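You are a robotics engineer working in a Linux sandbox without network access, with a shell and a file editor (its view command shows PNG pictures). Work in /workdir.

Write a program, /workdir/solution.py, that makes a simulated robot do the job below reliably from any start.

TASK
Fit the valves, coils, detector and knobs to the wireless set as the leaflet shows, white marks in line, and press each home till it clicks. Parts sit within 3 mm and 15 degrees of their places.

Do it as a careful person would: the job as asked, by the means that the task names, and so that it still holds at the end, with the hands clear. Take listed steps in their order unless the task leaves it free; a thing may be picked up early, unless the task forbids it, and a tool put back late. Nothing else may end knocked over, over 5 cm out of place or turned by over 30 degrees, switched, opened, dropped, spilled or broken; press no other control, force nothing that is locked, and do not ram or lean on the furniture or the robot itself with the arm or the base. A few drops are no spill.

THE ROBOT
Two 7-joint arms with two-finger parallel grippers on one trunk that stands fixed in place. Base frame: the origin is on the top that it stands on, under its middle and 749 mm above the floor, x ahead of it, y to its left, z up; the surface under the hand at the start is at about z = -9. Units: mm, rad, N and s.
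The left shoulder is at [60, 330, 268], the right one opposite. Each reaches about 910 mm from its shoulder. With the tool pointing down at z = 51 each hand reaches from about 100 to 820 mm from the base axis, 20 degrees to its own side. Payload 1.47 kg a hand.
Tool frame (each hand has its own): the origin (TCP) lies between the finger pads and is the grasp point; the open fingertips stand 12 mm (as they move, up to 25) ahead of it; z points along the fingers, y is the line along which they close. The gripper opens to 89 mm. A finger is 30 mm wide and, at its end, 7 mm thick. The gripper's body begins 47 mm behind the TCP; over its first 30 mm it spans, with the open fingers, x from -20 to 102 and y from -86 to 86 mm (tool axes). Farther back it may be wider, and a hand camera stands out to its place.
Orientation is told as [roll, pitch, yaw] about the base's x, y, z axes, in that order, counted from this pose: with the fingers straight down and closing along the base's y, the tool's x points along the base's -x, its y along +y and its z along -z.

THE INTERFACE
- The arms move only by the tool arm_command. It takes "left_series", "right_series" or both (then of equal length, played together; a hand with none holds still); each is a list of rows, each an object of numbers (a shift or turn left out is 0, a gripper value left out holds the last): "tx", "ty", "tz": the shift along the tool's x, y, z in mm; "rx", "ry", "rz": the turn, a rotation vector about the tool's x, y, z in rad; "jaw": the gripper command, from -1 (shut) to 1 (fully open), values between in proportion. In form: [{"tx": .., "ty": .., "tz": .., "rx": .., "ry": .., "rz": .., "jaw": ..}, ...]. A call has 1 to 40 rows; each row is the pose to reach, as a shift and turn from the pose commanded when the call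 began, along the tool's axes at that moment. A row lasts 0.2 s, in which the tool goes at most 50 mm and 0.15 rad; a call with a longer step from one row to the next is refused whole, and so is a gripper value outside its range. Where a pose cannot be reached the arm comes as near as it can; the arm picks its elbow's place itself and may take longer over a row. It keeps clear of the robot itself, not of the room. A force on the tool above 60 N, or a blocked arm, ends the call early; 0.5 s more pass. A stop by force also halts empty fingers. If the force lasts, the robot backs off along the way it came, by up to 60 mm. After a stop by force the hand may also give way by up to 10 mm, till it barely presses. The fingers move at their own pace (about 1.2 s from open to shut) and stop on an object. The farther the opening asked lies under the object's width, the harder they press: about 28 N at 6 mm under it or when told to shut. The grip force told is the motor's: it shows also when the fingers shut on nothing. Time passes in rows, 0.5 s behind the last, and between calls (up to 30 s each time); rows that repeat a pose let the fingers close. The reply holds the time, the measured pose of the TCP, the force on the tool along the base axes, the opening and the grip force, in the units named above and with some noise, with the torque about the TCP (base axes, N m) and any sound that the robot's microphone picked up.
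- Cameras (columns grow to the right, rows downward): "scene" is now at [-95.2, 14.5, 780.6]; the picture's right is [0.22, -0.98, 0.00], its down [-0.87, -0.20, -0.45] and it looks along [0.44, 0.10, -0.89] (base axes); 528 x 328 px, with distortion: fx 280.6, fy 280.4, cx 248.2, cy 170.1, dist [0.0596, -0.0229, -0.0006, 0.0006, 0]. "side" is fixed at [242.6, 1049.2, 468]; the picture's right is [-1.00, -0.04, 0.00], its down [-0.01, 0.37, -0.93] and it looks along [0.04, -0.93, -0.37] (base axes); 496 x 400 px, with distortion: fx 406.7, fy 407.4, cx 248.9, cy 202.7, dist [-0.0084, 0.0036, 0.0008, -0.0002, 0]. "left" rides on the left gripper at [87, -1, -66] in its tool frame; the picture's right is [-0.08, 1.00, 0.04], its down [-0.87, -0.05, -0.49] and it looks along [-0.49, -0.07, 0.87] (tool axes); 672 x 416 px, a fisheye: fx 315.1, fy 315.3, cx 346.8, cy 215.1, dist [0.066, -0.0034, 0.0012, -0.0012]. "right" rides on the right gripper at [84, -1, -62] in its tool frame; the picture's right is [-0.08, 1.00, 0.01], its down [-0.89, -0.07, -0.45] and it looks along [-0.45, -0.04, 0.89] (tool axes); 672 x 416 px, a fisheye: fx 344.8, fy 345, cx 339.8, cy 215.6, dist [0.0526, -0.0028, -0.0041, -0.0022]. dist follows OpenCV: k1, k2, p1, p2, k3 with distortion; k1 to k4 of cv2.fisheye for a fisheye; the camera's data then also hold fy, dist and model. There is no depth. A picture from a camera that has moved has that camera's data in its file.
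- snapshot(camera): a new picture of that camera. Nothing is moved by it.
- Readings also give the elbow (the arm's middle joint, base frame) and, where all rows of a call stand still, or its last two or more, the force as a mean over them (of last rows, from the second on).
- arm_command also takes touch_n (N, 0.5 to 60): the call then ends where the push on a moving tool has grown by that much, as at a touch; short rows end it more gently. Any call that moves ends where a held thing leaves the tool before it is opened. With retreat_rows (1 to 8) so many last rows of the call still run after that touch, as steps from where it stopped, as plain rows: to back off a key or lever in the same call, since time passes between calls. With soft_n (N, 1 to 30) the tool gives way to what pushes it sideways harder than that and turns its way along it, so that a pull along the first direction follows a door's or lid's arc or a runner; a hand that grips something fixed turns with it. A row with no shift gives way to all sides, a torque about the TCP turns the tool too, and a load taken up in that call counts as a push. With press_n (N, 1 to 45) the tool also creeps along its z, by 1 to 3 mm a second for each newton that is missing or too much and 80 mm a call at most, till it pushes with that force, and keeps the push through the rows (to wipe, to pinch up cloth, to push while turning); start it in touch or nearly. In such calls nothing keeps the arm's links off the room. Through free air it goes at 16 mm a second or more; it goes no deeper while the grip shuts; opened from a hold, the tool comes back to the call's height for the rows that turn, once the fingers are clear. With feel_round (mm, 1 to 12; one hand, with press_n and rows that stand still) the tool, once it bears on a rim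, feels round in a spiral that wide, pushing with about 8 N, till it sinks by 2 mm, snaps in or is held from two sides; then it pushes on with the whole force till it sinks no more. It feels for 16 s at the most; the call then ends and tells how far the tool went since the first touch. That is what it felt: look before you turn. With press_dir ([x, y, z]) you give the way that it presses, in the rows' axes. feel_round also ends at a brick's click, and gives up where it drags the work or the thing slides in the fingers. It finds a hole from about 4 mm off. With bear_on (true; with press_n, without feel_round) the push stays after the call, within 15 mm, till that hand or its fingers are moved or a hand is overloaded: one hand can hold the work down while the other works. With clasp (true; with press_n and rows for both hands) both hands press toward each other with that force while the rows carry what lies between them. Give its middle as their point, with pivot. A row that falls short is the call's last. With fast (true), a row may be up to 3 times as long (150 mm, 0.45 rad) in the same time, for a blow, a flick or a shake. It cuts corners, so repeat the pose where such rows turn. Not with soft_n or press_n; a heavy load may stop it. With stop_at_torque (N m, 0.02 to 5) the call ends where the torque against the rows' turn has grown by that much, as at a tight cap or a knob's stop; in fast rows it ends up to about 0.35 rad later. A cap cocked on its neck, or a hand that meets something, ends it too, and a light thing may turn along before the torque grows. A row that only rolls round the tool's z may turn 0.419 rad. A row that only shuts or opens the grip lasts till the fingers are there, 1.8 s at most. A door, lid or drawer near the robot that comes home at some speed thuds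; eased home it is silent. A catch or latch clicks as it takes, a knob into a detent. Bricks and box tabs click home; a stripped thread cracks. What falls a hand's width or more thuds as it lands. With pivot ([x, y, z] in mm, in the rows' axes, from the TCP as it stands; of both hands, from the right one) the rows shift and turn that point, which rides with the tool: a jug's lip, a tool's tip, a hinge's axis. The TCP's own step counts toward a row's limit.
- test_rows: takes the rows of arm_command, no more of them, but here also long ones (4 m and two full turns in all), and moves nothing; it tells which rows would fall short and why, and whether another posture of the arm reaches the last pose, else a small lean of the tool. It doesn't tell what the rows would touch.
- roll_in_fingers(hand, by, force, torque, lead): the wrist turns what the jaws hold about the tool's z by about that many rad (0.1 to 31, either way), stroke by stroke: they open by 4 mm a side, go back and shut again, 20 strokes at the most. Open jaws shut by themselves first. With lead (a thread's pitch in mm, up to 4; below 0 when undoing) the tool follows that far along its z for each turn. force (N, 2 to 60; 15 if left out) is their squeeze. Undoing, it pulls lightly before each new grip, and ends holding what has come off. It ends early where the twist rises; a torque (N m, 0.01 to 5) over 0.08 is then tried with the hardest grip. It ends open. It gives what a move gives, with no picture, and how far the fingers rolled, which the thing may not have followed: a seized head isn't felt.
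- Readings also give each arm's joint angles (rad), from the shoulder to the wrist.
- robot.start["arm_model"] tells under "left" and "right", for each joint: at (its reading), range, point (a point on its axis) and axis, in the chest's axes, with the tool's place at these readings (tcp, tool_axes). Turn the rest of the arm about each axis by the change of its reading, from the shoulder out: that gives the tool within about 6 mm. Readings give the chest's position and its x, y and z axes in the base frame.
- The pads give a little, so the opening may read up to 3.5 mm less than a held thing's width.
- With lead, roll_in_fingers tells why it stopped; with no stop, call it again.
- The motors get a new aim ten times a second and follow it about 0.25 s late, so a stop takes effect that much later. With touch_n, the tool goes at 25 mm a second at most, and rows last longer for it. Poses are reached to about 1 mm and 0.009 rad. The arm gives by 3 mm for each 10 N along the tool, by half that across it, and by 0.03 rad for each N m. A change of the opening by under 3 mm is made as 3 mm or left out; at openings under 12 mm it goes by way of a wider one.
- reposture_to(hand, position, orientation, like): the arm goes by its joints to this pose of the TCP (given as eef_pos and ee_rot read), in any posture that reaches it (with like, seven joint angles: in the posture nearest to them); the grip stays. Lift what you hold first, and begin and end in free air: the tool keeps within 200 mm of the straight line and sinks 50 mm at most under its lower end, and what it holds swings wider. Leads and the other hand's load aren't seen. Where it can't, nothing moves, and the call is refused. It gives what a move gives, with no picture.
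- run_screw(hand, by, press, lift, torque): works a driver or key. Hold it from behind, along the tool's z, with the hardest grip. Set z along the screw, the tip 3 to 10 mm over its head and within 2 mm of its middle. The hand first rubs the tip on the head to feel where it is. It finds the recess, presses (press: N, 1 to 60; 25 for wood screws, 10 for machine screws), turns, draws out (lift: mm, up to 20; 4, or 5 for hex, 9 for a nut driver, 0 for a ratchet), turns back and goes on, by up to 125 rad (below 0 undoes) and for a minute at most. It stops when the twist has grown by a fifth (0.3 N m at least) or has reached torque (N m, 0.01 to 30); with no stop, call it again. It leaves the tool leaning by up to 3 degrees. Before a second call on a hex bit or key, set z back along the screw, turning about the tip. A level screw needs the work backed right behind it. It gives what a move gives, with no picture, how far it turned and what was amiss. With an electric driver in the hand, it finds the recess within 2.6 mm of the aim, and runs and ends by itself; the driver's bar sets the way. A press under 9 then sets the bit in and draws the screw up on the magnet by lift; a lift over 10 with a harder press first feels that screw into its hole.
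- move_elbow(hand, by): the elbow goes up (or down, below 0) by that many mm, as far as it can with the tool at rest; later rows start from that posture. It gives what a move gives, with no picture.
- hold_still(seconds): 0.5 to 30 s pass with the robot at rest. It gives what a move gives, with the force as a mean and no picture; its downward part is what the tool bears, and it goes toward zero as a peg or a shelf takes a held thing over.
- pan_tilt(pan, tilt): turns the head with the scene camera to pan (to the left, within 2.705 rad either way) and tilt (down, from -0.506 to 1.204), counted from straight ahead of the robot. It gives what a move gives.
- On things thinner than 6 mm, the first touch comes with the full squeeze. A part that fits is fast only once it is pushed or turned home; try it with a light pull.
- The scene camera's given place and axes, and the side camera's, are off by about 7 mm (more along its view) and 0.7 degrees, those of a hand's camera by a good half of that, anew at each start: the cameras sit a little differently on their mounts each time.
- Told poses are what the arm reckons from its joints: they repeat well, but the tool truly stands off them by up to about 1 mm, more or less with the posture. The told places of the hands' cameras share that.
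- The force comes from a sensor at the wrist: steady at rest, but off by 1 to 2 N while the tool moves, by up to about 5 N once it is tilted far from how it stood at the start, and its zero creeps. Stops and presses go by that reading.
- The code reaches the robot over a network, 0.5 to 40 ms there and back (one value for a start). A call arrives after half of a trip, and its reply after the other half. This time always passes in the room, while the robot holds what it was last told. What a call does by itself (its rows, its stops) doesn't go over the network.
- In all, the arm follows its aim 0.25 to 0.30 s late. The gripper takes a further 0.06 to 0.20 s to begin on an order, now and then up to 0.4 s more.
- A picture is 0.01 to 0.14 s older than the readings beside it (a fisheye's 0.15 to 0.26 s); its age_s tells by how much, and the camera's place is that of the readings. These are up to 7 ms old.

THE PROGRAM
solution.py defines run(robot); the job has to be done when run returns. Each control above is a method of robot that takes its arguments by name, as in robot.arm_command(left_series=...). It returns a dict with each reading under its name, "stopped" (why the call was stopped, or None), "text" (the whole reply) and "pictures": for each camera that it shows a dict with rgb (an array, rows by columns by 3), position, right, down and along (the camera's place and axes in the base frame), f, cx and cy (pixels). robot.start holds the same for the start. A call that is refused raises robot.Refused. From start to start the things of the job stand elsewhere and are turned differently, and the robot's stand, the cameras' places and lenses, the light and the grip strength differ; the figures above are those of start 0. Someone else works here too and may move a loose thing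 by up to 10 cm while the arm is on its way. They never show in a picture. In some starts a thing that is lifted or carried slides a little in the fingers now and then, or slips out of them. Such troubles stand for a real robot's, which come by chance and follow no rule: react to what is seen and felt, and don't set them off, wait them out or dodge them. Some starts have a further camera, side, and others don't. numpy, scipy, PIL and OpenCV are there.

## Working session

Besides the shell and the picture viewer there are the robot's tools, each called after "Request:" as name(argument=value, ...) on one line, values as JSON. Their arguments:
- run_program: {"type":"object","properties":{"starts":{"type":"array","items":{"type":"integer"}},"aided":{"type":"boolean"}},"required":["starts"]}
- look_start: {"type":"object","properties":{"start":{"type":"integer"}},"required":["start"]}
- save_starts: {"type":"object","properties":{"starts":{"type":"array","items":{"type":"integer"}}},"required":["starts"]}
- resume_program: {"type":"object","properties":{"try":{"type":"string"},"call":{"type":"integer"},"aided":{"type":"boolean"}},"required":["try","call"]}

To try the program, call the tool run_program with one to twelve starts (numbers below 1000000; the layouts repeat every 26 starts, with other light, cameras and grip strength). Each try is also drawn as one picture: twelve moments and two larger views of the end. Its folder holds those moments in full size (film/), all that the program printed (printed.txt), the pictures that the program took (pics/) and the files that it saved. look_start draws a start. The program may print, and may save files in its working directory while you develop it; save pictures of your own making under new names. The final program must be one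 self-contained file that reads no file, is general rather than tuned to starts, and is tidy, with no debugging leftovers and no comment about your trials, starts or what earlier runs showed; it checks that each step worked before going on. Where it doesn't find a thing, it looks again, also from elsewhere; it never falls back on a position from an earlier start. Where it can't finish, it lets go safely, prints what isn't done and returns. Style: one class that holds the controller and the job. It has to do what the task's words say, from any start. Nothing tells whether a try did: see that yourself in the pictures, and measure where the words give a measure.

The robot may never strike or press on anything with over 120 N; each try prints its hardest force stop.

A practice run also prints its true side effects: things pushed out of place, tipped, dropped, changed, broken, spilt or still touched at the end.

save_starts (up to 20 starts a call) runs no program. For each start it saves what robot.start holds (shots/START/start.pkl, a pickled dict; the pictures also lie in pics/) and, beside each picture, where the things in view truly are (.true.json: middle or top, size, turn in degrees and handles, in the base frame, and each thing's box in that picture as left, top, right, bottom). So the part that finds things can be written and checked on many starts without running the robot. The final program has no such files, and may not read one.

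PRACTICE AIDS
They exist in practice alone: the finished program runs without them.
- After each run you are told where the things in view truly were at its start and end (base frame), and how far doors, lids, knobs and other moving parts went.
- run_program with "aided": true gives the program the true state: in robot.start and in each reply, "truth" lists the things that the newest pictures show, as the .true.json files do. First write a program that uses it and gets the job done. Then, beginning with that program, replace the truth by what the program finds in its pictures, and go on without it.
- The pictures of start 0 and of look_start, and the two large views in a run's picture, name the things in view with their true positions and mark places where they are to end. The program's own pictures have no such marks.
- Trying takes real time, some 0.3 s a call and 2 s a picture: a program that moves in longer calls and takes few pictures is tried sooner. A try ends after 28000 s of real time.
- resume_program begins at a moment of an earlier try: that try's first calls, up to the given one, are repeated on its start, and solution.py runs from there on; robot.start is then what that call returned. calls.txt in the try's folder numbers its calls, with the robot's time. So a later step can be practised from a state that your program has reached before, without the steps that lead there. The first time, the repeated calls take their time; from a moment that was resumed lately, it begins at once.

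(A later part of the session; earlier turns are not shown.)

Request:
run_program(starts=[442,444,454,455,456,457,458,459,460,461,462,463], aided=true)

```text
start 442: the program ran to its end; ended at 1090 s after 727 calls; force stops 0; side effects: none; picture: runs/034_start442/film.png
truly, at the start (base frame, mm): wireless set middle [314.0, 73.0, 33.0], turned -101.0 degrees; green valve middle [151.0, 81.0, 8.0], turned 49.0 degrees; red valve middle [84.0, -189.0, 8.0], turned 82.0 degrees; blue valve middle [145.0, -62.0, 8.0], turned -45.0 degrees; yellow valve middle [449.0, -45.0, 8.0], turned -55.0 degrees; orange coil middle [397.0, 390.0, 0.0], turned -49.0 degrees; purple coil middle [223.0, 426.0, 0.0], turned -3.0 degrees; crystal detector middle [611.0, 448.0, 0.0], turned 75.0 degrees; tuning knob middle [603.0, 256.0, 3.0], turned -5.0 degrees; small knob middle [149.0, 255.0, 3.0], turned 75.0 degrees; tuning knob middle [509.0, 388.0, 3.0], turned 139.0 degrees; leaflet middle [607.0, 16.0, 114.0], turned -102.0 degrees; coil block middle [387.0, 308.0, 1.0], turned -105.0 degrees; valve block middle [277.0, -207.0, -3.0], turned -104.0 degrees
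truly, at the end (base frame, mm): wireless set middle [314.0, 73.0, 33.0], turned -101.0 degrees; green valve middle [345.0, -3.0, 101.0], turned -101.0 degrees; red valve middle [368.0, 120.0, 101.0], turned -102.0 degrees; blue valve middle [334.0, -65.0, 101.0], turned -101.0 degrees; yellow valve middle [357.0, 59.0, 101.0], turned -100.0 degrees; orange coil middle [381.0, 189.0, 102.0], turned -101.0 degrees; purple coil middle [301.0, 204.0, 96.0], turned -100.0 degrees; crystal detector middle [289.0, 135.0, 83.0], turned -101.0 degrees; tuning knob middle [252.0, -50.0, 72.0], turned -101.0 degrees; small knob middle [263.0, 8.0, 72.0], turned 70.0 degrees; tuning knob middle [273.0, 66.0, 72.0], turned -100.0 degrees
TROUBLE purple coil it slipped out of the fingers
TROUBLE orange coil it is no longer where it was
VERDICT OK 1/1 1/0 1 1 2 2 1/-1 1/1 1/0 1/0
real 1612 cpu 205

start 444: the program ran to its end; ended at 998 s after 697 calls; force stops 0; side effects: none; picture: runs/034_start444/film.png
truly, at the start (base frame, mm): wireless set middle [296.0, 174.0, 37.0], turned -80.0 degrees; green valve middle [457.0, 135.0, 14.0], turned -75.0 degrees; red valve middle [111.0, -64.0, 14.0], turned 164.0 degrees; blue valve middle [184.0, -194.0, 14.0], turned 159.0 degrees; yellow valve middle [513.0, -147.0, 14.0], turned 19.0 degrees; orange coil middle [400.0, 385.0, 6.0], turned -158.0 degrees; purple coil middle [436.0, 561.0, 6.0], turned 111.0 degrees; crystal detector middle [207.0, 601.0, 6.0], turned -169.0 degrees; tuning knob middle [94.0, 494.0, 9.0], turned -108.0 degrees; small knob middle [151.0, 194.0, 9.0], turned -4.0 degrees; tuning knob middle [281.0, 514.0, 9.0], turned 51.0 degrees; leaflet middle [581.0, 243.0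, 137.0], turned -78.0 degrees; coil block middle [278.0, 413.0, 7.0], turned -83.0 degrees; valve block middle [358.0, -139.0, 3.0], turned -65.0 degrees
truly, at the end (base frame, mm): wireless set middle [296.0, 174.0, 37.0], turned -80.0 degrees; green valve middle [349.0, 117.0, 101.0], turned -81.0 degrees; red valve middle [327.0, 234.0, 101.0], turned -80.0 degrees; blue valve middle [359.0, 59.0, 101.0], turned -80.0 degrees; yellow valve middle [338.0, 175.0, 101.0], turned -81.0 degrees; orange coil middle [317.0, 299.0, 102.0], turned -80.0 degrees; purple coil middle [242.0, 285.0, 96.0], turned -80.0 degrees; crystal detector middle [253.0, 221.0, 85.0], turned -80.0 degrees; tuning knob middle [263.0, 154.0, 74.0], turned -80.0 degrees; small knob middle [273.0, 100.0, 74.0], turned 21.0 degrees; tuning knob middle [282.0, 45.0, 74.0], turned -80.0 degrees
VERDICT OK 1/0 0/0 1 1 1 1 1/0 1/-1 0/-1 0/0
real 1508 cpu 181

start 454: the program ran to its end; ended at 1242 s after 798 calls; force stops 0; side effects: none; picture: runs/034_start454/film.png
truly, at the start (base frame, mm): wireless set middle [266.0, -113.0, 34.0], turned -95.0 degrees; green valve middle [376.0, -335.0, 10.0], turned -149.0 degrees; red valve middle [386.0, -175.0, 10.0], turned 147.0 degrees; blue valve middle [71.0, -153.0, 10.0], turned -44.0 degrees; yellow valve middle [346.0, -546.0, 10.0], turned -87.0 degrees; orange coil middle [548.0, 184.0, 3.0], turned 72.0 degrees; purple coil middle [411.0, 21.0, 3.0], turned -4.0 degrees; crystal detector middle [397.0, -79.0, 3.0], turned -32.0 degrees; tuning knob middle [132.0, 198.0, 6.0], turned 174.0 degrees; small knob middle [53.0, 218.0, 6.0], turned 41.0 degrees; tuning knob middle [374.0, 375.0, 6.0],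 turned -68.0 degrees; leaflet middle [583.0, -164.0, 122.0], turned -105.0 degrees; coil block middle [321.0, 144.0, 4.0], turned -118.0 degrees; valve block middle [258.0, -393.0, 0.0], turned -94.0 degrees
truly, at the end (base frame, mm): wireless set middle [267.0, -113.0, 34.0], turned -95.0 degrees; green valve middle [302.0, -181.0, 97.0], turned -96.0 degrees; red valve middle [313.0, -64.0, 97.0], turned -95.0 degrees; blue valve middle [296.0, -239.0, 97.0], turned -95.0 degrees; yellow valve middle [307.0, -123.0, 97.0], turned -96.0 degrees; orange coil middle [319.0, 1.0, 98.0], turned -95.0 degrees; purple coil middle [244.0, 8.0, 92.0], turned -95.0 degrees; crystal detector middle [238.0, -57.0, 81.0], turned -96.0 degrees; tuning knob middle [219.0, -232.0, 70.0], turned -96.0 degrees; small knob middle [225.0, -177.0, 70.0], turned 123.0 degrees; tuning knob middle [230.0, -123.0, 70.0], turned -97.0 degrees
drag crystal detector [103. 109.   0.] [-0. -0. -1.]
drag purple coil [30.  4.  0.] [ 0. -0. -1.]
TROUBLE blue valve the fingers missed it
VERDICT OK 0/-2 2/-1 1 1 1 1 0/0 1/-1 1/-1 2/0
real 1768 cpu 210

start 455: the program ran to its end; ended at 1393 s after 892 calls; force stops 0; side effects: none; picture: runs/034_start455/film.png
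truly, at the start (base frame, mm): wireless set middle [321.0, -77.0, 38.0], turned -105.0 degrees; green valve middle [463.0, -77.0, 12.0], turned 160.0 degrees; red valve middle [47.0, -154.0, 12.0], turned -17.0 degrees; blue valve middle [164.0, -426.0, 12.0], turned -159.0 degrees; yellow valve middle [388.0, -357.0, 12.0], turned 114.0 degrees; orange coil middle [587.0, 188.0, 4.0], turned -173.0 degrees; purple coil middle [314.0, 446.0, 4.0], turned 165.0 degrees; crystal detector middle [139.0, 201.0, 4.0], turned 176.0 degrees; tuning knob middle [510.0, 166.0, 7.0], turned 31.0 degrees; small knob middle [249.0, 221.0, 7.0], turned -7.0 degrees; tuning knob middle [446.0, 289.0, 7.0], turned 177.0 degrees; leaflet middle [597.0, -122.0, 122.0], turned -102.0 degrees; coil block middle [387.0, 195.0, 5.0], turned -107.0 degrees; valve block middle [257.0, -383.0, 1.0], turned -82.0 degrees
truly, at the end (base frame, mm): wireless set middle [321.0, -77.0, 38.0], turned -105.0 degrees; green valve middle [347.0, -156.0, 107.0], turned -105.0 degrees; red valve middle [380.0, -32.0, 107.0], turned -105.0 degrees; blue valve middle [331.0, -219.0, 107.0], turned -104.0 degrees; yellow valve middle [364.0, -94.0, 107.0], turned -105.0 degrees; orange coil middle [398.0, 37.0, 108.0], turned -105.0 degrees; purple coil middle [318.0, 59.0, 102.0], turned 75.0 degrees; crystal detector middle [300.0, -11.0, 89.0], turned 75.0 degrees; tuning knob middle [248.0, -197.0, 78.0], turned -105.0 degrees; small knob middle [264.0, -139.0, 78.0], turned -19.0 degrees; tuning knob middle [279.0, -81.0, 78.0], turned -105.0 degrees
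TROUBLE yellow valve it slipped out of the fingers
drag green valve [ 70. 209.   0.] [-0.03  0.11 -0.99]
VERDICT OK 1/0 1/0 2 2 2 2 1/0 1/0 1/0 1/1
real 1958 cpu 270

start 456: the program ran to its end; ended at 1111 s after 741 calls; force stops 0; side effects: none; picture: runs/034_start456/film.png
truly, at the start (base frame, mm): wireless set middle [307.0, 75.0, 39.0], turned 79.0 degrees; green valve middle [460.0, -72.0, 14.0], turned -11.0 degrees; red valve middle [416.0, -185.0, 13.0], turned -106.0 degrees; blue valve middle [287.0, -361.0, 13.0], turned -174.0 degrees; yellow valve middle [106.0, -100.0, 13.0], turned 141.0 degrees; orange coil middle [419.0, 470.0, 5.0], turned 30.0 degrees; purple coil middle [493.0, 220.0, 5.0], turned 103.0 degrees; crystal detector middle [272.0, 385.0, 6.0], turned 52.0 degrees; tuning knob middle [195.0, 430.0, 9.0], turned 3.0 degrees; small knob middle [92.0, 166.0, 9.0], turned 138.0 degrees; tuning knob middle [571.0, 411.0, 9.0], turned -174.0 degrees; leaflet middle [628.0, 0.0, 137.0], turned -104.0 degrees; coil block middle [406.0, 313.0, 7.0], turned -95.0 degrees; valve block middle [258.0, -210.0, 3.0], turned -86.0 degrees
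truly, at the end (base frame, mm): wireless set middle [307.0, 75.0, 39.0], turned 79.0 degrees; green valve middle [277.0, 151.0, 107.0], turned 80.0 degrees; red valve middle [253.0, 27.0, 107.0], turned 78.0 degrees; blue valve middle [288.0, 212.0, 107.0], turned 78.0 degrees; yellow valve middle [264.0, 89.0, 107.0], turned 79.0 degrees; orange coil middle [240.0, -42.0, 108.0], turned -102.0 degrees; purple coil middle [319.0, -57.0, 102.0], turned 79.0 degrees; crystal detector middle [332.0, 12.0, 89.0], turned -101.0 degrees; tuning knob middle [370.0, 197.0, 78.0], turned 80.0 degrees; small knob middle [359.0, 139.0, 78.0], turned 126.0 degrees; tuning knob middle [348.0, 81.0, 78.0], turned 79.0 degrees
TROUBLE orange coil the set had to be measured anew
VERDICT OK 1/0 0/1 1 1 1 2 1/-1 1/0 1/1 1/-1
real 1641 cpu 195

start 457: the program ran to its end; ended at 1241 s after 825 calls; force stops 0; side effects: none; picture: runs/034_start457/film.png
truly, at the start (base frame, mm): wireless set middle [331.0, 19.0, 40.0], turned -84.0 degrees; green valve middle [160.0, -102.0, 15.0], turned 77.0 degrees; red valve middle [485.0, -10.0, 15.0], turned -23.0 degrees; blue valve middle [260.0, -255.0, 15.0], turned 42.0 degrees; yellow valve middle [168.0, -277.0, 15.0], turned -156.0 degrees; orange coil middle [295.0, 455.0, 7.0], turned 86.0 degrees; purple coil middle [450.0, 463.0, 7.0], turned -145.0 degrees; crystal detector middle [171.0, -10.0, 8.0], turned -100.0 degrees; tuning knob middle [70.0, 70.0, 11.0], turned 122.0 degrees; small knob middle [452.0, 307.0, 11.0], turned 143.0 degrees; tuning knob middle [96.0, 218.0, 11.0], turned 151.0 degrees; leaflet middle [646.0, 35.0, 138.0], turned -81.0 degrees; valve block middle [385.0,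 -262.0, 5.0], turned 95.0 degrees; coil block middle [337.0, 292.0, 9.0], turned -92.0 degrees
truly, at the end (base frame, mm): wireless set middle [331.0, 19.0, 40.0], turned -84.0 degrees; green valve middle [383.0, -43.0, 107.0], turned -84.0 degrees; red valve middle [369.0, 80.0, 107.0], turned -82.0 degrees; blue valve middle [389.0, -104.0, 107.0], turned -82.0 degrees; yellow valve middle [375.0, 18.0, 107.0], turned -83.0 degrees; orange coil middle [361.0, 148.0, 107.0], turned -84.0 degrees; purple coil middle [282.0, 139.0, 101.0], turned -83.0 degrees; crystal detector middle [290.0, 71.0, 89.0], turned 96.0 degrees; tuning knob middle [295.0, 1.0, 78.0], turned -86.0 degrees; small knob middle [302.0, -56.0, 78.0], turned 75.0 degrees; tuning knob middle [308.0, -113.0, 78.0], turned -86.0 degrees
TROUBLE green valve it slipped out of the fingers
VERDICT OK 0/-2 1/-2 1 1 1 1 1/2 1/1 2/0 2/2
real 1797 cpu 219

start 458: the program ran to its end; ended at 1293 s after 840 calls; force stops 0; side effects: none; picture: runs/034_start458/film.png
truly, at the start (base frame, mm): 
truly, at the end (base frame, mm): wireless set middle [318.0, 98.0, 33.0], turned -95.0 degrees; green valve middle [355.0, 27.0, 100.0], turned -95.0 degrees; red valve middle [367.0, 149.0, 100.0], turned -96.0 degrees; blue valve middle [350.0, -35.0, 100.0], turned -96.0 degrees; yellow valve middle [361.0, 88.0, 100.0], turned -95.0 degrees; orange coil middle [373.0, 218.0, 101.0], turned -95.0 degrees; purple coil middle [294.0, 225.0, 95.0], turned -95.0 degrees; crystal detector middle [287.0, 157.0, 82.0], turned -95.0 degrees; tuning knob middle [269.0, -27.0, 72.0], turned -95.0 degrees; small knob middle [274.0, 30.0, 72.0], turned 145.0 degrees; tuning knob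 middle [279.0, 88.0, 72.0], turned -96.0 degrees
TROUBLE orange coil it is no longer where it was
rake yellow valve [ 36. -60.   0.] [-0.48 -0.05 -0.88]
VERDICT OK 1/-1 1/0 1 1 2 1 1/-1 1/0 1/0 1/-1
real 1859 cpu 239

start 459: the program ran to its end; ended at 1412 s after 857 calls; force stops 0; side effects: none; picture: runs/034_start459/film.png
truly, at the start (base frame, mm): wireless set middle [332.0, -179.0, 40.0], turned -51.0 degrees; green valve middle [610.0, -301.0, 14.0], turned 137.0 degrees; red valve middle [411.0, -560.0, 14.0], turned 21.0 degrees; blue valve middle [299.0, -437.0, 14.0], turned -140.0 degrees; yellow valve middle [560.0, -521.0, 14.0], turned 153.0 degrees; orange coil middle [121.0, -39.0, 5.0], turned -117.0 degrees; purple coil middle [47.0, 107.0, 5.0], turned -76.0 degrees; crystal detector middle [94.0, -189.0, 6.0], turned -82.0 degrees; tuning knob middle [134.0, 213.0, 9.0], turned -25.0 degrees; small knob middle [429.0, -97.0, 9.0], turned 58.0 degrees; tuning knob middle [249.0, 215.0, 9.0], turned -43.0 degrees; leaflet middle [568.0, 26.0, 138.0], turned -48.0 degrees; valve block middle [502.0, -388.0, 2.0], turned -52.0 degrees; coil block middle [188.0, 60.0, 7.0], turned -46.0 degrees
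truly, at the end (base frame, mm): wireless set middle [332.0, -179.0, 40.0], turned -51.0 degrees; green valve middle [413.0, -206.0, 111.0], turned -52.0 degrees; red valve middle [331.0, -104.0, 111.0], turned -51.0 degrees; blue valve middle [454.0, -258.0, 111.0], turned -51.0 degrees; yellow valve middle [372.0, -155.0, 111.0], turned -51.0 degrees; orange coil middle [286.0, -47.0, 112.0], turned -51.0 degrees; purple coil middle [219.0, -100.0, 106.0], turned -51.0 degrees; crystal detector middle [265.0, -157.0, 92.0], turned -51.0 degrees; tuning knob middle [387.0, -312.0, 81.0], turned -51.0 degrees; small knob middle [348.0, -264.0, 81.0], turned 0.0 degrees; tuning knob middle [310.0, -216.0, 81.0], turned -51.0 degrees
drag orange coil [-23. -20.   0.] [-0.35 -0.43 -0.83]
drag orange coil [-28. -53.   0.] [-0.31  0.04 -0.95]
VERDICT OK 1/0 1/0 1 1 2 2 1/0 1/0 1/-1 2/0
real 1916 cpu 247

start 460: the program ran to its end; ended at 1145 s after 725 calls; force stops 0; side effects: none; picture: runs/034_start460/film.png
truly, at the start (base frame, mm): wireless set middle [307.0, 5.0, 40.0], turned 79.0 degrees; green valve middle [314.0, -367.0, 20.0], turned -90.0 degrees; red valve middle [143.0, -185.0, 14.0], turned 88.0 degrees; blue valve middle [472.0, -180.0, 14.0], turned -119.0 degrees; yellow valve middle [496.0, -295.0, 14.0], turned 42.0 degrees; orange coil middle [430.0, 416.0, 6.0], turned -176.0 degrees; purple coil middle [497.0, -17.0, 7.0], turned 47.0 degrees; crystal detector middle [231.0, 282.0, 7.0], turned -78.0 degrees; tuning knob middle [572.0, 346.0, 10.0], turned -110.0 degrees; small knob middle [535.0, 231.0, 10.0], turned -29.0 degrees; tuning knob middle [303.0, 500.0, 10.0], turned 23.0 degrees; coil block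 middle [418.0, 260.0, 8.0], turned -84.0 degrees; leaflet middle [674.0, -43.0, 125.0], turned -91.0 degrees; valve block middle [333.0, -276.0, 4.0], turned -104.0 degrees
truly, at the end (base frame, mm): wireless set middle [307.0, 5.0, 40.0], turned 79.0 degrees; green valve middle [277.0, 81.0, 108.0], turned 78.0 degrees; red valve middle [252.0, -42.0, 108.0], turned 79.0 degrees; blue valve middle [289.0, 143.0, 108.0], turned 80.0 degrees; yellow valve middle [266.0, 19.0, 108.0], turned 79.0 degrees; orange coil middle [239.0, -111.0, 109.0], turned 79.0 degrees; purple coil middle [319.0, -126.0, 103.0], turned -101.0 degrees; crystal detector middle [332.0, -58.0, 90.0], turned 79.0 degrees; tuning knob middle [348.0, 12.0, 79.0], turned 78.0 degrees; small knob middle [359.0, 69.0, 79.0], turned -46.0 degrees; tuning knob middle [370.0, 127.0, 79.0], turned 82.0 degrees
VERDICT OK 1/-1 0/3 1 1 1 1 1/0 2/0 1/-1 1/1
real 1659 cpu 203

start 461: the program ran to its end; ended at 405 s after 274 calls; force stops 0; side effects: wireless knob c is still touched; picture: runs/034_start461/film.png
truly, at the start (base frame, mm): wireless set middle [223.0, -38.0, 35.0], turned -104.0 degrees; green valve middle [456.0, -65.0, 12.0], turned -17.0 degrees; red valve middle [424.0, -263.0, 17.0], turned 37.0 degrees; blue valve middle [172.0, -399.0, 12.0], turned 93.0 degrees; yellow valve middle [564.0, -209.0, 12.0], turned -45.0 degrees; orange coil middle [421.0, 198.0, 5.0], turned -16.0 degrees; purple coil middle [415.0, 52.0, 5.0], turned -111.0 degrees; crystal detector middle [83.0, 221.0, 5.0], turned -5.0 degrees; tuning knob middle [410.0, 335.0, 8.0], turned -176.0 degrees; small knob middle [148.0, 304.0, 8.0], turned 73.0 degrees; tuning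 knob middle [303.0, 348.0, 8.0], turned 72.0 degrees; coil block middle [309.0, 235.0, 6.0], turned -53.0 degrees; valve block middle [348.0, -315.0, 2.0], turned -76.0 degrees; leaflet middle [597.0, 59.0, 130.0], turned -81.0 degrees
truly, at the end (base frame, mm): wireless set middle [223.0, -38.0, 35.0], turned -104.0 degrees; green valve middle [456.0, -65.0, 12.0], turned -17.0 degrees; red valve middle [424.0, -263.0, 17.0], turned 37.0 degrees; blue valve middle [172.0, -399.0, 12.0], turned 93.0 degrees; yellow valve middle [564.0, -209.0, 12.0], turned -45.0 degrees; orange coil middle [421.0, 198.0, 5.0], turned -16.0 degrees; purple coil middle [415.0, 52.0, 5.0], turned -111.0 degrees; crystal detector middle [83.0, 221.0, 5.0], turned -5.0 degrees; tuning knob middle [185.0, -42.0, 71.0], turned -103.0 degrees; small knob middle [150.0, 304.0, 16.0], turned 72.0 degrees; tuning knob middle [160.0, -147.0, 71.0], turned -102.0 degrees; coil block middle [309.0, 235.0, 6.0], turned -53.0 degrees
TROUBLE small knob the left arm finds no way to its goal
REPLAN left
REPLAN left
REPLAN left
REPLAN left
REPLAN left
TROUBLE small knob the left arm finds no way to its goal
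REPLAN left
REPLAN left
REPLAN left
REPLAN left
TROUBLE small knob the left arm finds no way to its goal
TROUBLE small knob the left arm finds no way to its goal
TROUBLE small knob the left arm finds no way to its goal
REPLAN left
REPLAN left
REPLAN left
REPLAN left
TROUBLE small knob the left arm finds no way to its goal
TROUBLE small knob the left arm finds no way to its goal
REPLAN left
REPLAN left
REPLAN left
REPLAN left
REPLAN left
TROUBLE small knob the left arm finds no way to its goal
REPLAN left
REPLAN left
REPLAN left
REPLAN left
REPLAN left
TROUBLE small knob the left arm finds no way to its goal
REPLAN left
REPLAN left
REPLAN left
REPLAN left
REPLAN left
TROUBLE small knob the left arm finds no way to its goal
REPLAN left
REPLAN left
REPLAN left
TROUBLE small knob the left arm finds no way to its goal
REPLAN left
REPLAN left
REPLAN left
REPLAN left
REPLAN left
TROUBLE small knob the left arm finds no way to its goal
TROUBLE small knob the left arm finds no way to its goal
REPLAN left
REPLAN left
REPLAN left
REPLAN left
REPLAN left
TROUBLE small knob the left arm finds no way to its goal
 File "solution.py", line 1989, in fit_part
    self.next_step(part)
    ~~~~~~~~~~~~~~^^^^^^
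  File "solution.py", line 1977, in next_step
    self.deliver(part)
    ~~~~~~~~~~~~^^^^^^
  File "solution.py", line 1865, in deliver
    self.travel(plan.hand, plan.over_goal)
    ~~~~~~~~~~~^^^^^^^^^^^^^^^^^^^^^^^^^^^
  File "solution.py", line 1212, in travel
    raise RuntimeError(f"the {hand} arm finds no way to its goal")
RuntimeError: the left arm finds no way to its goal

During handling of the above exception, another exception occurred:

Traceback (most recent call last):
  File "solution.py", line 2094, in run
    try: j.run(); verdict(j)
         ~~~~~^^
  File "solution.py", line 2017, in run
    self.fit_part(part)
    ~~~~~~~~~~~~~^^^^^^
  File "solution.py", line 1999, in fit_part
    assert self.troubles < 14, "stuck"  # DEV
           ^^^^^^^^^^^^^^^^^^
AssertionError: stuck

real 820 cpu 122

start 462: the program ran to its end; ended at 1236 s after 780 calls; force stops 0; side effects: none; picture: runs/034_start462/film.png
truly, at the start (base frame, mm): wireless set middle [384.0, -34.0, 37.0], turned 99.0 degrees; green valve middle [267.0, -420.0, 12.0], turned -142.0 degrees; red valve middle [462.0, -437.0, 12.0], turned 40.0 degrees; blue valve middle [124.0, -149.0, 12.0], turned 94.0 degrees; yellow valve middle [170.0, -214.0, 12.0], turned 105.0 degrees; orange coil middle [279.0, 429.0, 4.0], turned -152.0 degrees; purple coil middle [86.0, 103.0, 4.0], turned 136.0 degrees; crystal detector middle [282.0, 321.0, 5.0], turned -2.0 degrees; tuning knob middle [186.0, 417.0, 8.0], turned -150.0 degrees; small knob middle [425.0, 272.0, 8.0], turned -18.0 degrees; tuning knob middle [377.0, 348.0, 8.0], turned 171.0 degrees; leaflet middle [612.0, 17.0, 119.0], turned -85.0 degrees; coil block middle [292.0, 231.0, 6.0], turned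 -83.0 degrees; valve block middle [380.0, -318.0, 2.0], turned -100.0 degrees
truly, at the end (base frame, mm): wireless set middle [384.0, -34.0, 37.0], turned 99.0 degrees; green valve middle [331.0, 26.0, 104.0], turned 98.0 degrees; red valve middle [351.0, -96.0, 104.0], turned 100.0 degrees; blue valve middle [321.0, 87.0, 104.0], turned 99.0 degrees; yellow valve middle [341.0, -35.0, 104.0], turned 101.0 degrees; orange coil middle [361.0, -164.0, 105.0], turned -81.0 degrees; purple coil middle [439.0, -151.0, 99.0], turned 99.0 degrees; crystal detector middle [428.0, -83.0, 86.0], turned -81.0 degrees; tuning knob middle [400.0, 100.0, 75.0], turned 99.0 degrees; small knob middle [410.0, 43.0, 75.0], turned -15.0 degrees; tuning knob middle [419.0, -14.0, 75.0], turned 100.0 degrees
VERDICT OK 0/1 1/0 0 1 1 1 2/1 1/2 1/-1 1/0
real 1734 cpu 184

start 463: the program ran to its end; ended at 1400 s after 897 calls; force stops 0; side effects: none; picture: runs/034_start463/film.png
truly, at the start (base frame, mm): wireless set middle [201.0, -62.0, 43.0], turned -87.0 degrees; green valve middle [374.0, -164.0, 16.0], turned -10.0 degrees; red valve middle [393.0, -26.0, 16.0], turned 134.0 degrees; blue valve middle [472.0, -272.0, 17.0], turned -28.0 degrees; yellow valve middle [228.0, -480.0, 17.0], turned 69.0 degrees; orange coil middle [371.0, 304.0, 8.0], turned 82.0 degrees; purple coil middle [100.0, 208.0, 8.0], turned -139.0 degrees; crystal detector middle [422.0, 173.0, 8.0], turned 124.0 degrees; tuning knob middle [202.0, 313.0, 11.0], turned 105.0 degrees; small knob middle [341.0, 122.0, 11.0], turned 150.0 degrees; tuning knob middle [261.0, 441.0, 11.0], turned -120.0 degrees; coil block middle [283.0, 209.0, 41.0], turned 97.0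 degrees; leaflet middle [612.0, -60.0, 123.0], turned -87.0 degrees; valve block middle [324.0, -335.0, 5.0], turned -82.0 degrees
truly, at the end (base frame, mm): wireless set middle [201.0, -62.0, 43.0], turned -87.0 degrees; green valve middle [251.0, -132.0, 114.0], turned -88.0 degrees; red valve middle [244.0, -1.0, 114.0], turned -88.0 degrees; blue valve middle [253.0, -198.0, 114.0], turned -89.0 degrees; yellow valve middle [248.0, -66.0, 114.0], turned -88.0 degrees; orange coil middle [241.0, 73.0, 115.0], turned 93.0 degrees; purple coil middle [156.0, 69.0, 109.0], turned -87.0 degrees; crystal detector middle [159.0, -4.0, 95.0], turned -87.0 degrees; tuning knob middle [161.0, -79.0, 84.0], turned -87.0 degrees; small knob middle [164.0, -140.0, 84.0], turned 160.0 degrees; tuning knob middle [167.0, -202.0, 84.0], turned -90.0 degrees
TROUBLE tuning knob the left arm stopped (left hand): the held thing left the tool; the commanded pose is now 
TROUBLE tuning knob it is no longer where it was
drag crystal detector [-22. -56.   0.] [ 0.  0. -1.]
TROUBLE crystal detector it slipped out of the fingers
drag purple coil [135. 174.   0.] [-0.47  0.33 -0.82]
drag purple coil [135. 173.   0.] [ 0.01  0.28 -0.96]
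VERDICT OK 1/0 1/-3 1 1 1 1 1/-1 0/-1 1/-1 2/-2
real 2024 cpu 270
```

```bash
cd /workdir/dev; cat lg.sh; ./lg.sh 461 "PLAN small" 25 45 | cut -c1-260
```

```text
#!/bin/bash
# usage: lg.sh run pattern before after [nth]
f=$(ls -d /workdir/runs/*_start$1 | tail -1)/log.txt
n=$(grep -n -E "$2" $f | sed -n "${5:-1}p" | cut -d: -f1)
sed -n "$((n-$3)),$((n+$4))p" $f | sed -E 's/stops so far: [0-9]+, the hardest at [0-9]+ N( \|)?//; s/np.float64\(([-0-9]*\.[0-9]{0,2})[^)]*\)/\1/g; s/\{.seconds.: 0.5\}//; s/\(the readings.*//; s/([0-9]\.[0-9]{2})[0-9]+/\1/g; s/the force on the tool changed by as much.*/TOUCH/' | cut -c1-${W:-230}
  #160 press/move/follow l t255.9 p[156.0, -143.4, 97.8] F[-0.2, -0.2, -0.1] w25.5 g19.2  
  #161 press/move/follow l t257.0 p[156.0, -143.4, 95.7] F[-0.2, -0.3, -0.1] w25.5 g19.9  
  #162 press/move/follow l t258.2 p[155.9, -143.6, 95.2] F[-0.3, 0.7, 2.6] w25.5 g19.8  
  #163 press/move/follow l t259.4 p[155.9, -143.6, 95.1] F[-0.4, 1.9, 4.7] w25.5 g19.3  
  #164 press/move/follow l t260.5 p[155.8, -143.5, 95.0] F[-0.5, 1.6, 7.4] w25.5 g19.8  
  #165 press/move/follow l t261.7 p[155.8, -143.5, 95.0] F[-2.1, 3.1, 9.9] w25.5 g19.9  
  #166 press/move/follow l t262.8 p[155.8, -143.5, 95.0] F[-1.0, 4.1, 11.7] w25.5 g19.3  
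  #167 press/move/follow l t264.0 p[155.7, -143.4, 94.9] F[-1.1, 4.0, 14.6] w25.5 g19.6  
  #168 press/move/follow l t265.1 p[155.7, -143.3, 94.8] F[-0.8, 3.2, 15.4] w25.5 g19.6  
  #169 press/move/follow l t266.3 p[155.7, -143.1, 93.9] F[-1.2, 4.8, 17.9] w25.5 g19.5  heard: snap
PRESS tuning knob [-0.59  5.01 18.19] 0.23
  #170 press/move/follow l t267.5 p[155.7, -143.1, 93.9] F[0.1, -0.5, 0.6] w25.5 g19.9  
  #171 insert/let_go/set_jaw l t268.8 p[155.7, -143.1, 93.9] F[-0.2, -0.2, 0.1] w34.8 g0.0  
  #172 rise/move/follow l t270.4 p[154.9, -143.3, 149.8] F[-0.1, -0.1, -0.1] w34.8 g0.1  
  #173 travel/<genexpr>/swing l t272.6 p[216.7, 257.2, 219.7] F[-0.2, -0.3, 0.1] w34.8 g0.0  
  #174 travel/move/follow l t274.3 p[215.1, 256.9, 98.3] F[0.0, -0.2, 0.3] w34.8 g0.2  
  #175 spot/look_at/look l t275.4 p[215.1, 256.9, 98.5] F[-0.1, -0.2, 0.4] w34.8 g0.0  
  #176 spot/look_at/look snap left
  #177 travel/<genexpr>/swing l t276.9 p[248.5, 333.4, 74.5] F[0.2, -0.1, 0.2] w34.8 g0.0  
  #178 spot/look_at/look l t277.9 p[247.8, 333.3, 74.6] F[0.2, -0.1, 0.2] w34.8 g0.1  
  #179 spot/look_at/look snap left
spot crystal detector [(0.58, 0, 0.0), (0.43, 0, 0.0), (0.11, 23, 1.0)]
spot small knob [(0.49, 1, 1.0), (0.48, 1, 1.0), (0.24, 1, 0.0)]
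located OFF [ 0.75  0.8  -0.23] yaw -70.4 tilt 0
hole -0.01
PLAN small knob left True 5.6 (30, 4.0) [148.75 304.8   -3.13] [173.38 -94.48  60.05]
  #180 next_step/take/set_jaw l t282.3 p[247.8, 333.3, 74.6] F[0.2, -0.1, 0.3] w31.6 g0.1   cpu 3.4
  #181 travel/<genexpr>/swing l t286.1 p[174.3, 295.2, 363.7] F[-0.2, -0.1, 0.3] w31.6 g0.0  
  #182 travel/move/follow l t289.1 p[175.2, 294.8, 83.9] F[-0.1, -0.2, 1.0] w31.6 g0.0  
  #183 next_step/take/look l t290.1 p[175.2, 294.8, 84.3] F[-0.3, 0.0, 0.6] w31.6 g0.0  
  #184 next_step/take/look snap left
confirm 0.74 (0.69, 0.03)
  both 0.83 (0.26, 0.00) low 0.00 [ 0. -0.  1.] OFF [ 0.19  0.4  -0.23] yaw -77.6 tilt 0
  #185 take/move/follow l t291.1 p[173.7, 292.4, 63.8] F[-0.4, 0.1, 0.0] w31.6 g0.1  
  #186 take/move/follow l t293.3 p[157.6, 297.4, 29.3] F[-0.1, -0.2, 0.3] w31.6 g0.1 {'touch_n': 7} 
  #187 next_step/take/set_jaw l t295.2 p[157.5, 297.5, 29.2] F[0.0, 0.0, 0.5] w22.0 g22.5  
  #188 rise/move/follow l t296.1 p[159.1, 297.1, 37.4] F[-0.2, 0.0, 0.0] w22.0 g22.0  left hand out of reach, approached as far as the arm can: row 2 (row 2: the arm would meet the robot's body; short by 14.0 mm and 0.0 rad)
  #189 next_step/take/look l t297.1 p[159.1, 297.1, 37.3] F[0.0, 0.0, 0.0] w22.0 g22.6  
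  #190 next_step/take/look snap left
in hand 0.30  0.6
grip [-0.16  0.03 -0.14] [ 0.  0. -0.] OFF [-0.52 -0.22 -0.2 ] yaw -76.7 tilt 0
GOAL small knob True 1.6 [173.38 -94.48  60.05]
  #191 rise/move/follow l t298.4 p[159.1, 297.1, 37.3] F[-0.2, -0.1, -0.1] w22.0 g22.8  left hand out of reach, approached as far as the arm can: row 1 (row 1: the arm would meet the robot's body; short by 27.0 mm and 0.0 rad)
  #192 rise/move/follow l t299.3 p[159.1, 297.1, 37.3] F[-0.1, 0.0, 0.0] w22.0 g22.2  left hand out of reach, approached as far as the arm can: row 1 (row 1: the arm would meet the robot's body; short by 30.0 mm and 0.0 rad)
  #193 rise/move/follow l t300.1 p[159.1, 297.1, 37.3] F[-0.1, 0.0, 0.1] w22.0 g22.5  left hand out of reach, approached as far as the arm can: row 1 (row 1: the arm would meet the robot's body; short by 30.0 mm and 0.0 rad)
  #194 rise/move/follow l t301.0 p[159.1, 297.1, 37.3] F[-0.2, 0.0, 0.0] w22.0 g22.5  left hand out of reach, approached as far as the arm can: row 1 (row 1: the arm would meet the robot's body; short by 27.0 mm and 0.0 rad)
  #195 rise/move/follow l t301.9 p[159.1, 297.1, 37.3] F[-0.1, 0.0, -0.1] w22.0 g22.2  left hand out of reach, approached as far as the arm can: row 1 (row 1: the arm would meet the robot's body; short by 32.0 mm and 0.0 rad)
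TROUBLE small knob the left arm finds no way to its goal
  #196 rise/move/follow l t302.7 p[159.1, 297.1, 37.3] F[-0.1, 0.0, 0.0] w22.0 g22.4  left hand out of reach, approached as far as the arm can: row 1 (row 1: the arm would meet the robot's body; short by 11.0 mm and 0.0 rad)
GOAL small knob True 1.6 [173.38 -94.48  60.05]
  #197 rise/move/follow l t303.6 p[159.1, 297.1, 37.3] F[-0.1, 0.0, 0.0] w22.0 g22.1  left hand out of reach, approached as far as the arm can: row 1 (row 1: the arm would meet the robot's body; short by 27.0 mm and 0.0 rad)
REPLAN left
  #198 rise/move/follow l t304.4 p[159.1, 297.1, 37.3] F[-0.1, 0.0, 0.0] w22.0 g22.6  left hand out of reach, approached as far as the arm can: row 1 (row 1: the arm would meet the robot's body; short by 27.0 mm and 0.0 rad)
REPLAN left
  #199 rise/move/follow l t305.3 p[159.1, 297.1, 37.3] F[0.0, 0.0, 0.0] w22.0 g21.8  left hand out of reach, approached as far as the arm can: row 1 (row 1: the arm would meet the robot's body; short by 32.0 mm and 0.0 rad)
REPLAN left
  #200 rise/move/follow l t306.1 p[159.1, 297.1, 37.3] F[0.0, -0.1, -0.1] w22.0 g22.6  left hand out of reach, approached as far as the arm can: row 1 (row 1: the arm would meet the robot's body; short by 30.0 mm and 0.0 rad)
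REPLAN left
  #201 rise/move/follow l t307.0 p[159.1, 297.1, 37.3] F[-0.1, -0.1, 0.0] w22.0 g22.4  left hand out of reach, approached as far as the arm can: row 1 (row 1: the arm would meet the robot's body; short by 33.0 mm and 0.0 rad)
REPLAN left
TROUBLE small knob the left arm finds no way to its goal
  #202 rise/move/follow l t307.8 p[159.1, 297.1, 37.3] F[0.0, 0.1, 0.0] w22.0 g22.2  left hand out of reach, approached as far as the arm can: row 1 (row 1: the arm would meet the robot's body; short by 11.0 mm and 0.0 rad)
GOAL small knob True 1.6 [173.38 -94.48  60.05]
  #203 rise/move/follow l t308.7 p[159.1, 297.1, 37.3] F[-0.1, 0.0, 0.0] w22.0 g22.5  left hand out of reach, approached as far as the arm can: row 1 (row 1: the arm would meet the robot's body; short by 27.0 mm and 0.0 rad)
REPLAN left
  #204 rise/move/follow l t309.5 p[159.1, 297.1, 37.3] F[-0.1, 0.0, 0.1] w22.0 g23.0  left hand out of reach, approached as far as the arm can: row 1 (row 1: the arm would meet the robot's body; short by 30.0 mm and 0.0 rad)
REPLAN left
  #205 rise/move/follow l t310.4 p[159.1, 297.1, 37.3] F[-0.1, 0.0, -0.1] w22.0 g22.9  left hand out of reach, approached as far as the arm can: row 1 (row 1: the arm would meet the robot's body; short by 30.0 mm and 0.0 rad)
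REPLAN left
  #206 rise/move/follow l t311.3 p[159.1, 297.1, 37.3] F[-0.1, -0.1, 0.0] w22.0 g22.6  left hand out of reach, approached as far as the arm can: row 1 (row 1: the arm would meet the robot's body; short by 27.0 mm and 0.0 rad)
  #207 rise/move/follow l t312.2 p[159.1, 297.1, 37.3] F[-0.1, 0.0, -0.1] w22.0 g21.9  left hand out of reach, approached as far as the arm can: row 1 (row 1: the arm would meet the robot's body; short by 32.0 mm and 0.0 rad)
```

View /workdir/runs/034_start461/film.png

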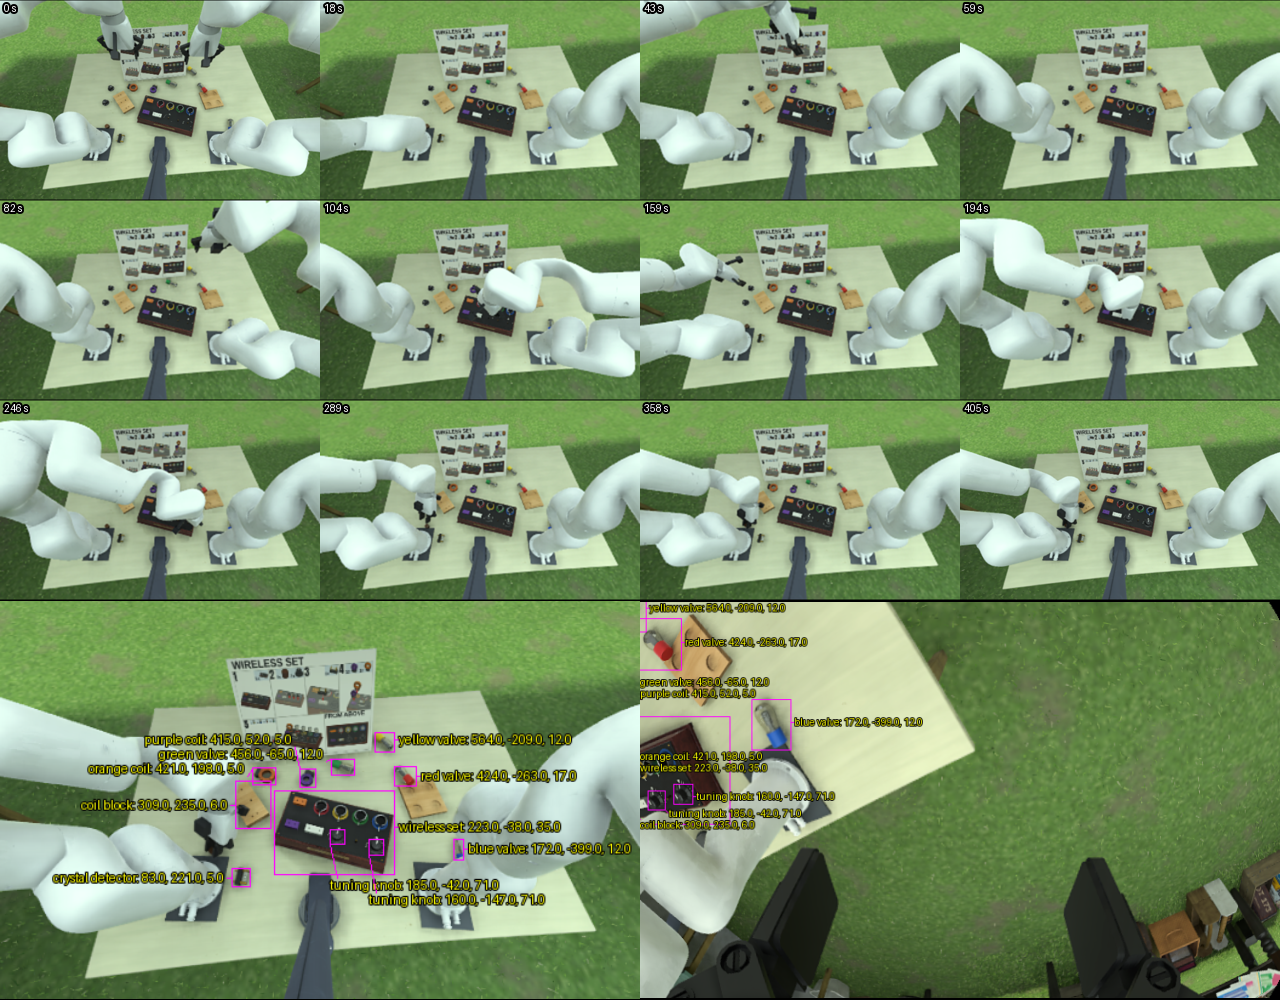

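```bash
cd /workdir; grep -H "approached as far" runs/02[3-8]_*/log.txt runs/034_*/log.txt | sed -E 's/^runs\/([0-9]+_start[0-9]+)\/log.txt: +#([0-9]+) ([^ ]+) ([lr]) .*p(\[[^]]*\]).*\(row [0-9]+: ([^;]*);.*/\1|\3|\6/' | sort | uniq -c | sort -k2 | awk '{$1=$1};1' | cut -c1-170 | head -70
```

```text
3 023_start266|travel/move/follow|the arm would meet the other arm
2 023_start305|rise/move/follow|the arm would meet the robot's body
1 024_start294|drag/move/follow|the arm would meet the robot's body
1 025_start344|travel/move/follow|the arm would meet the other arm
1 026_start370|travel/move/follow|the arm would meet the other arm
2 027_start427|rise/move/follow|the arm is stretched
1 027_start427|take/move/follow|the arm is stretched
2 028_start435|rise/move/follow|the arm would meet the robot's body
1 028_start436|take/move/follow|the arm would meet the robot's body
2 034_start454|take/move/follow|the arm would meet the robot's body
85 034_start461|rise/move/follow|the arm would meet the robot's body
1 034_start463|drag/move/follow|the arm would meet the robot's body
```

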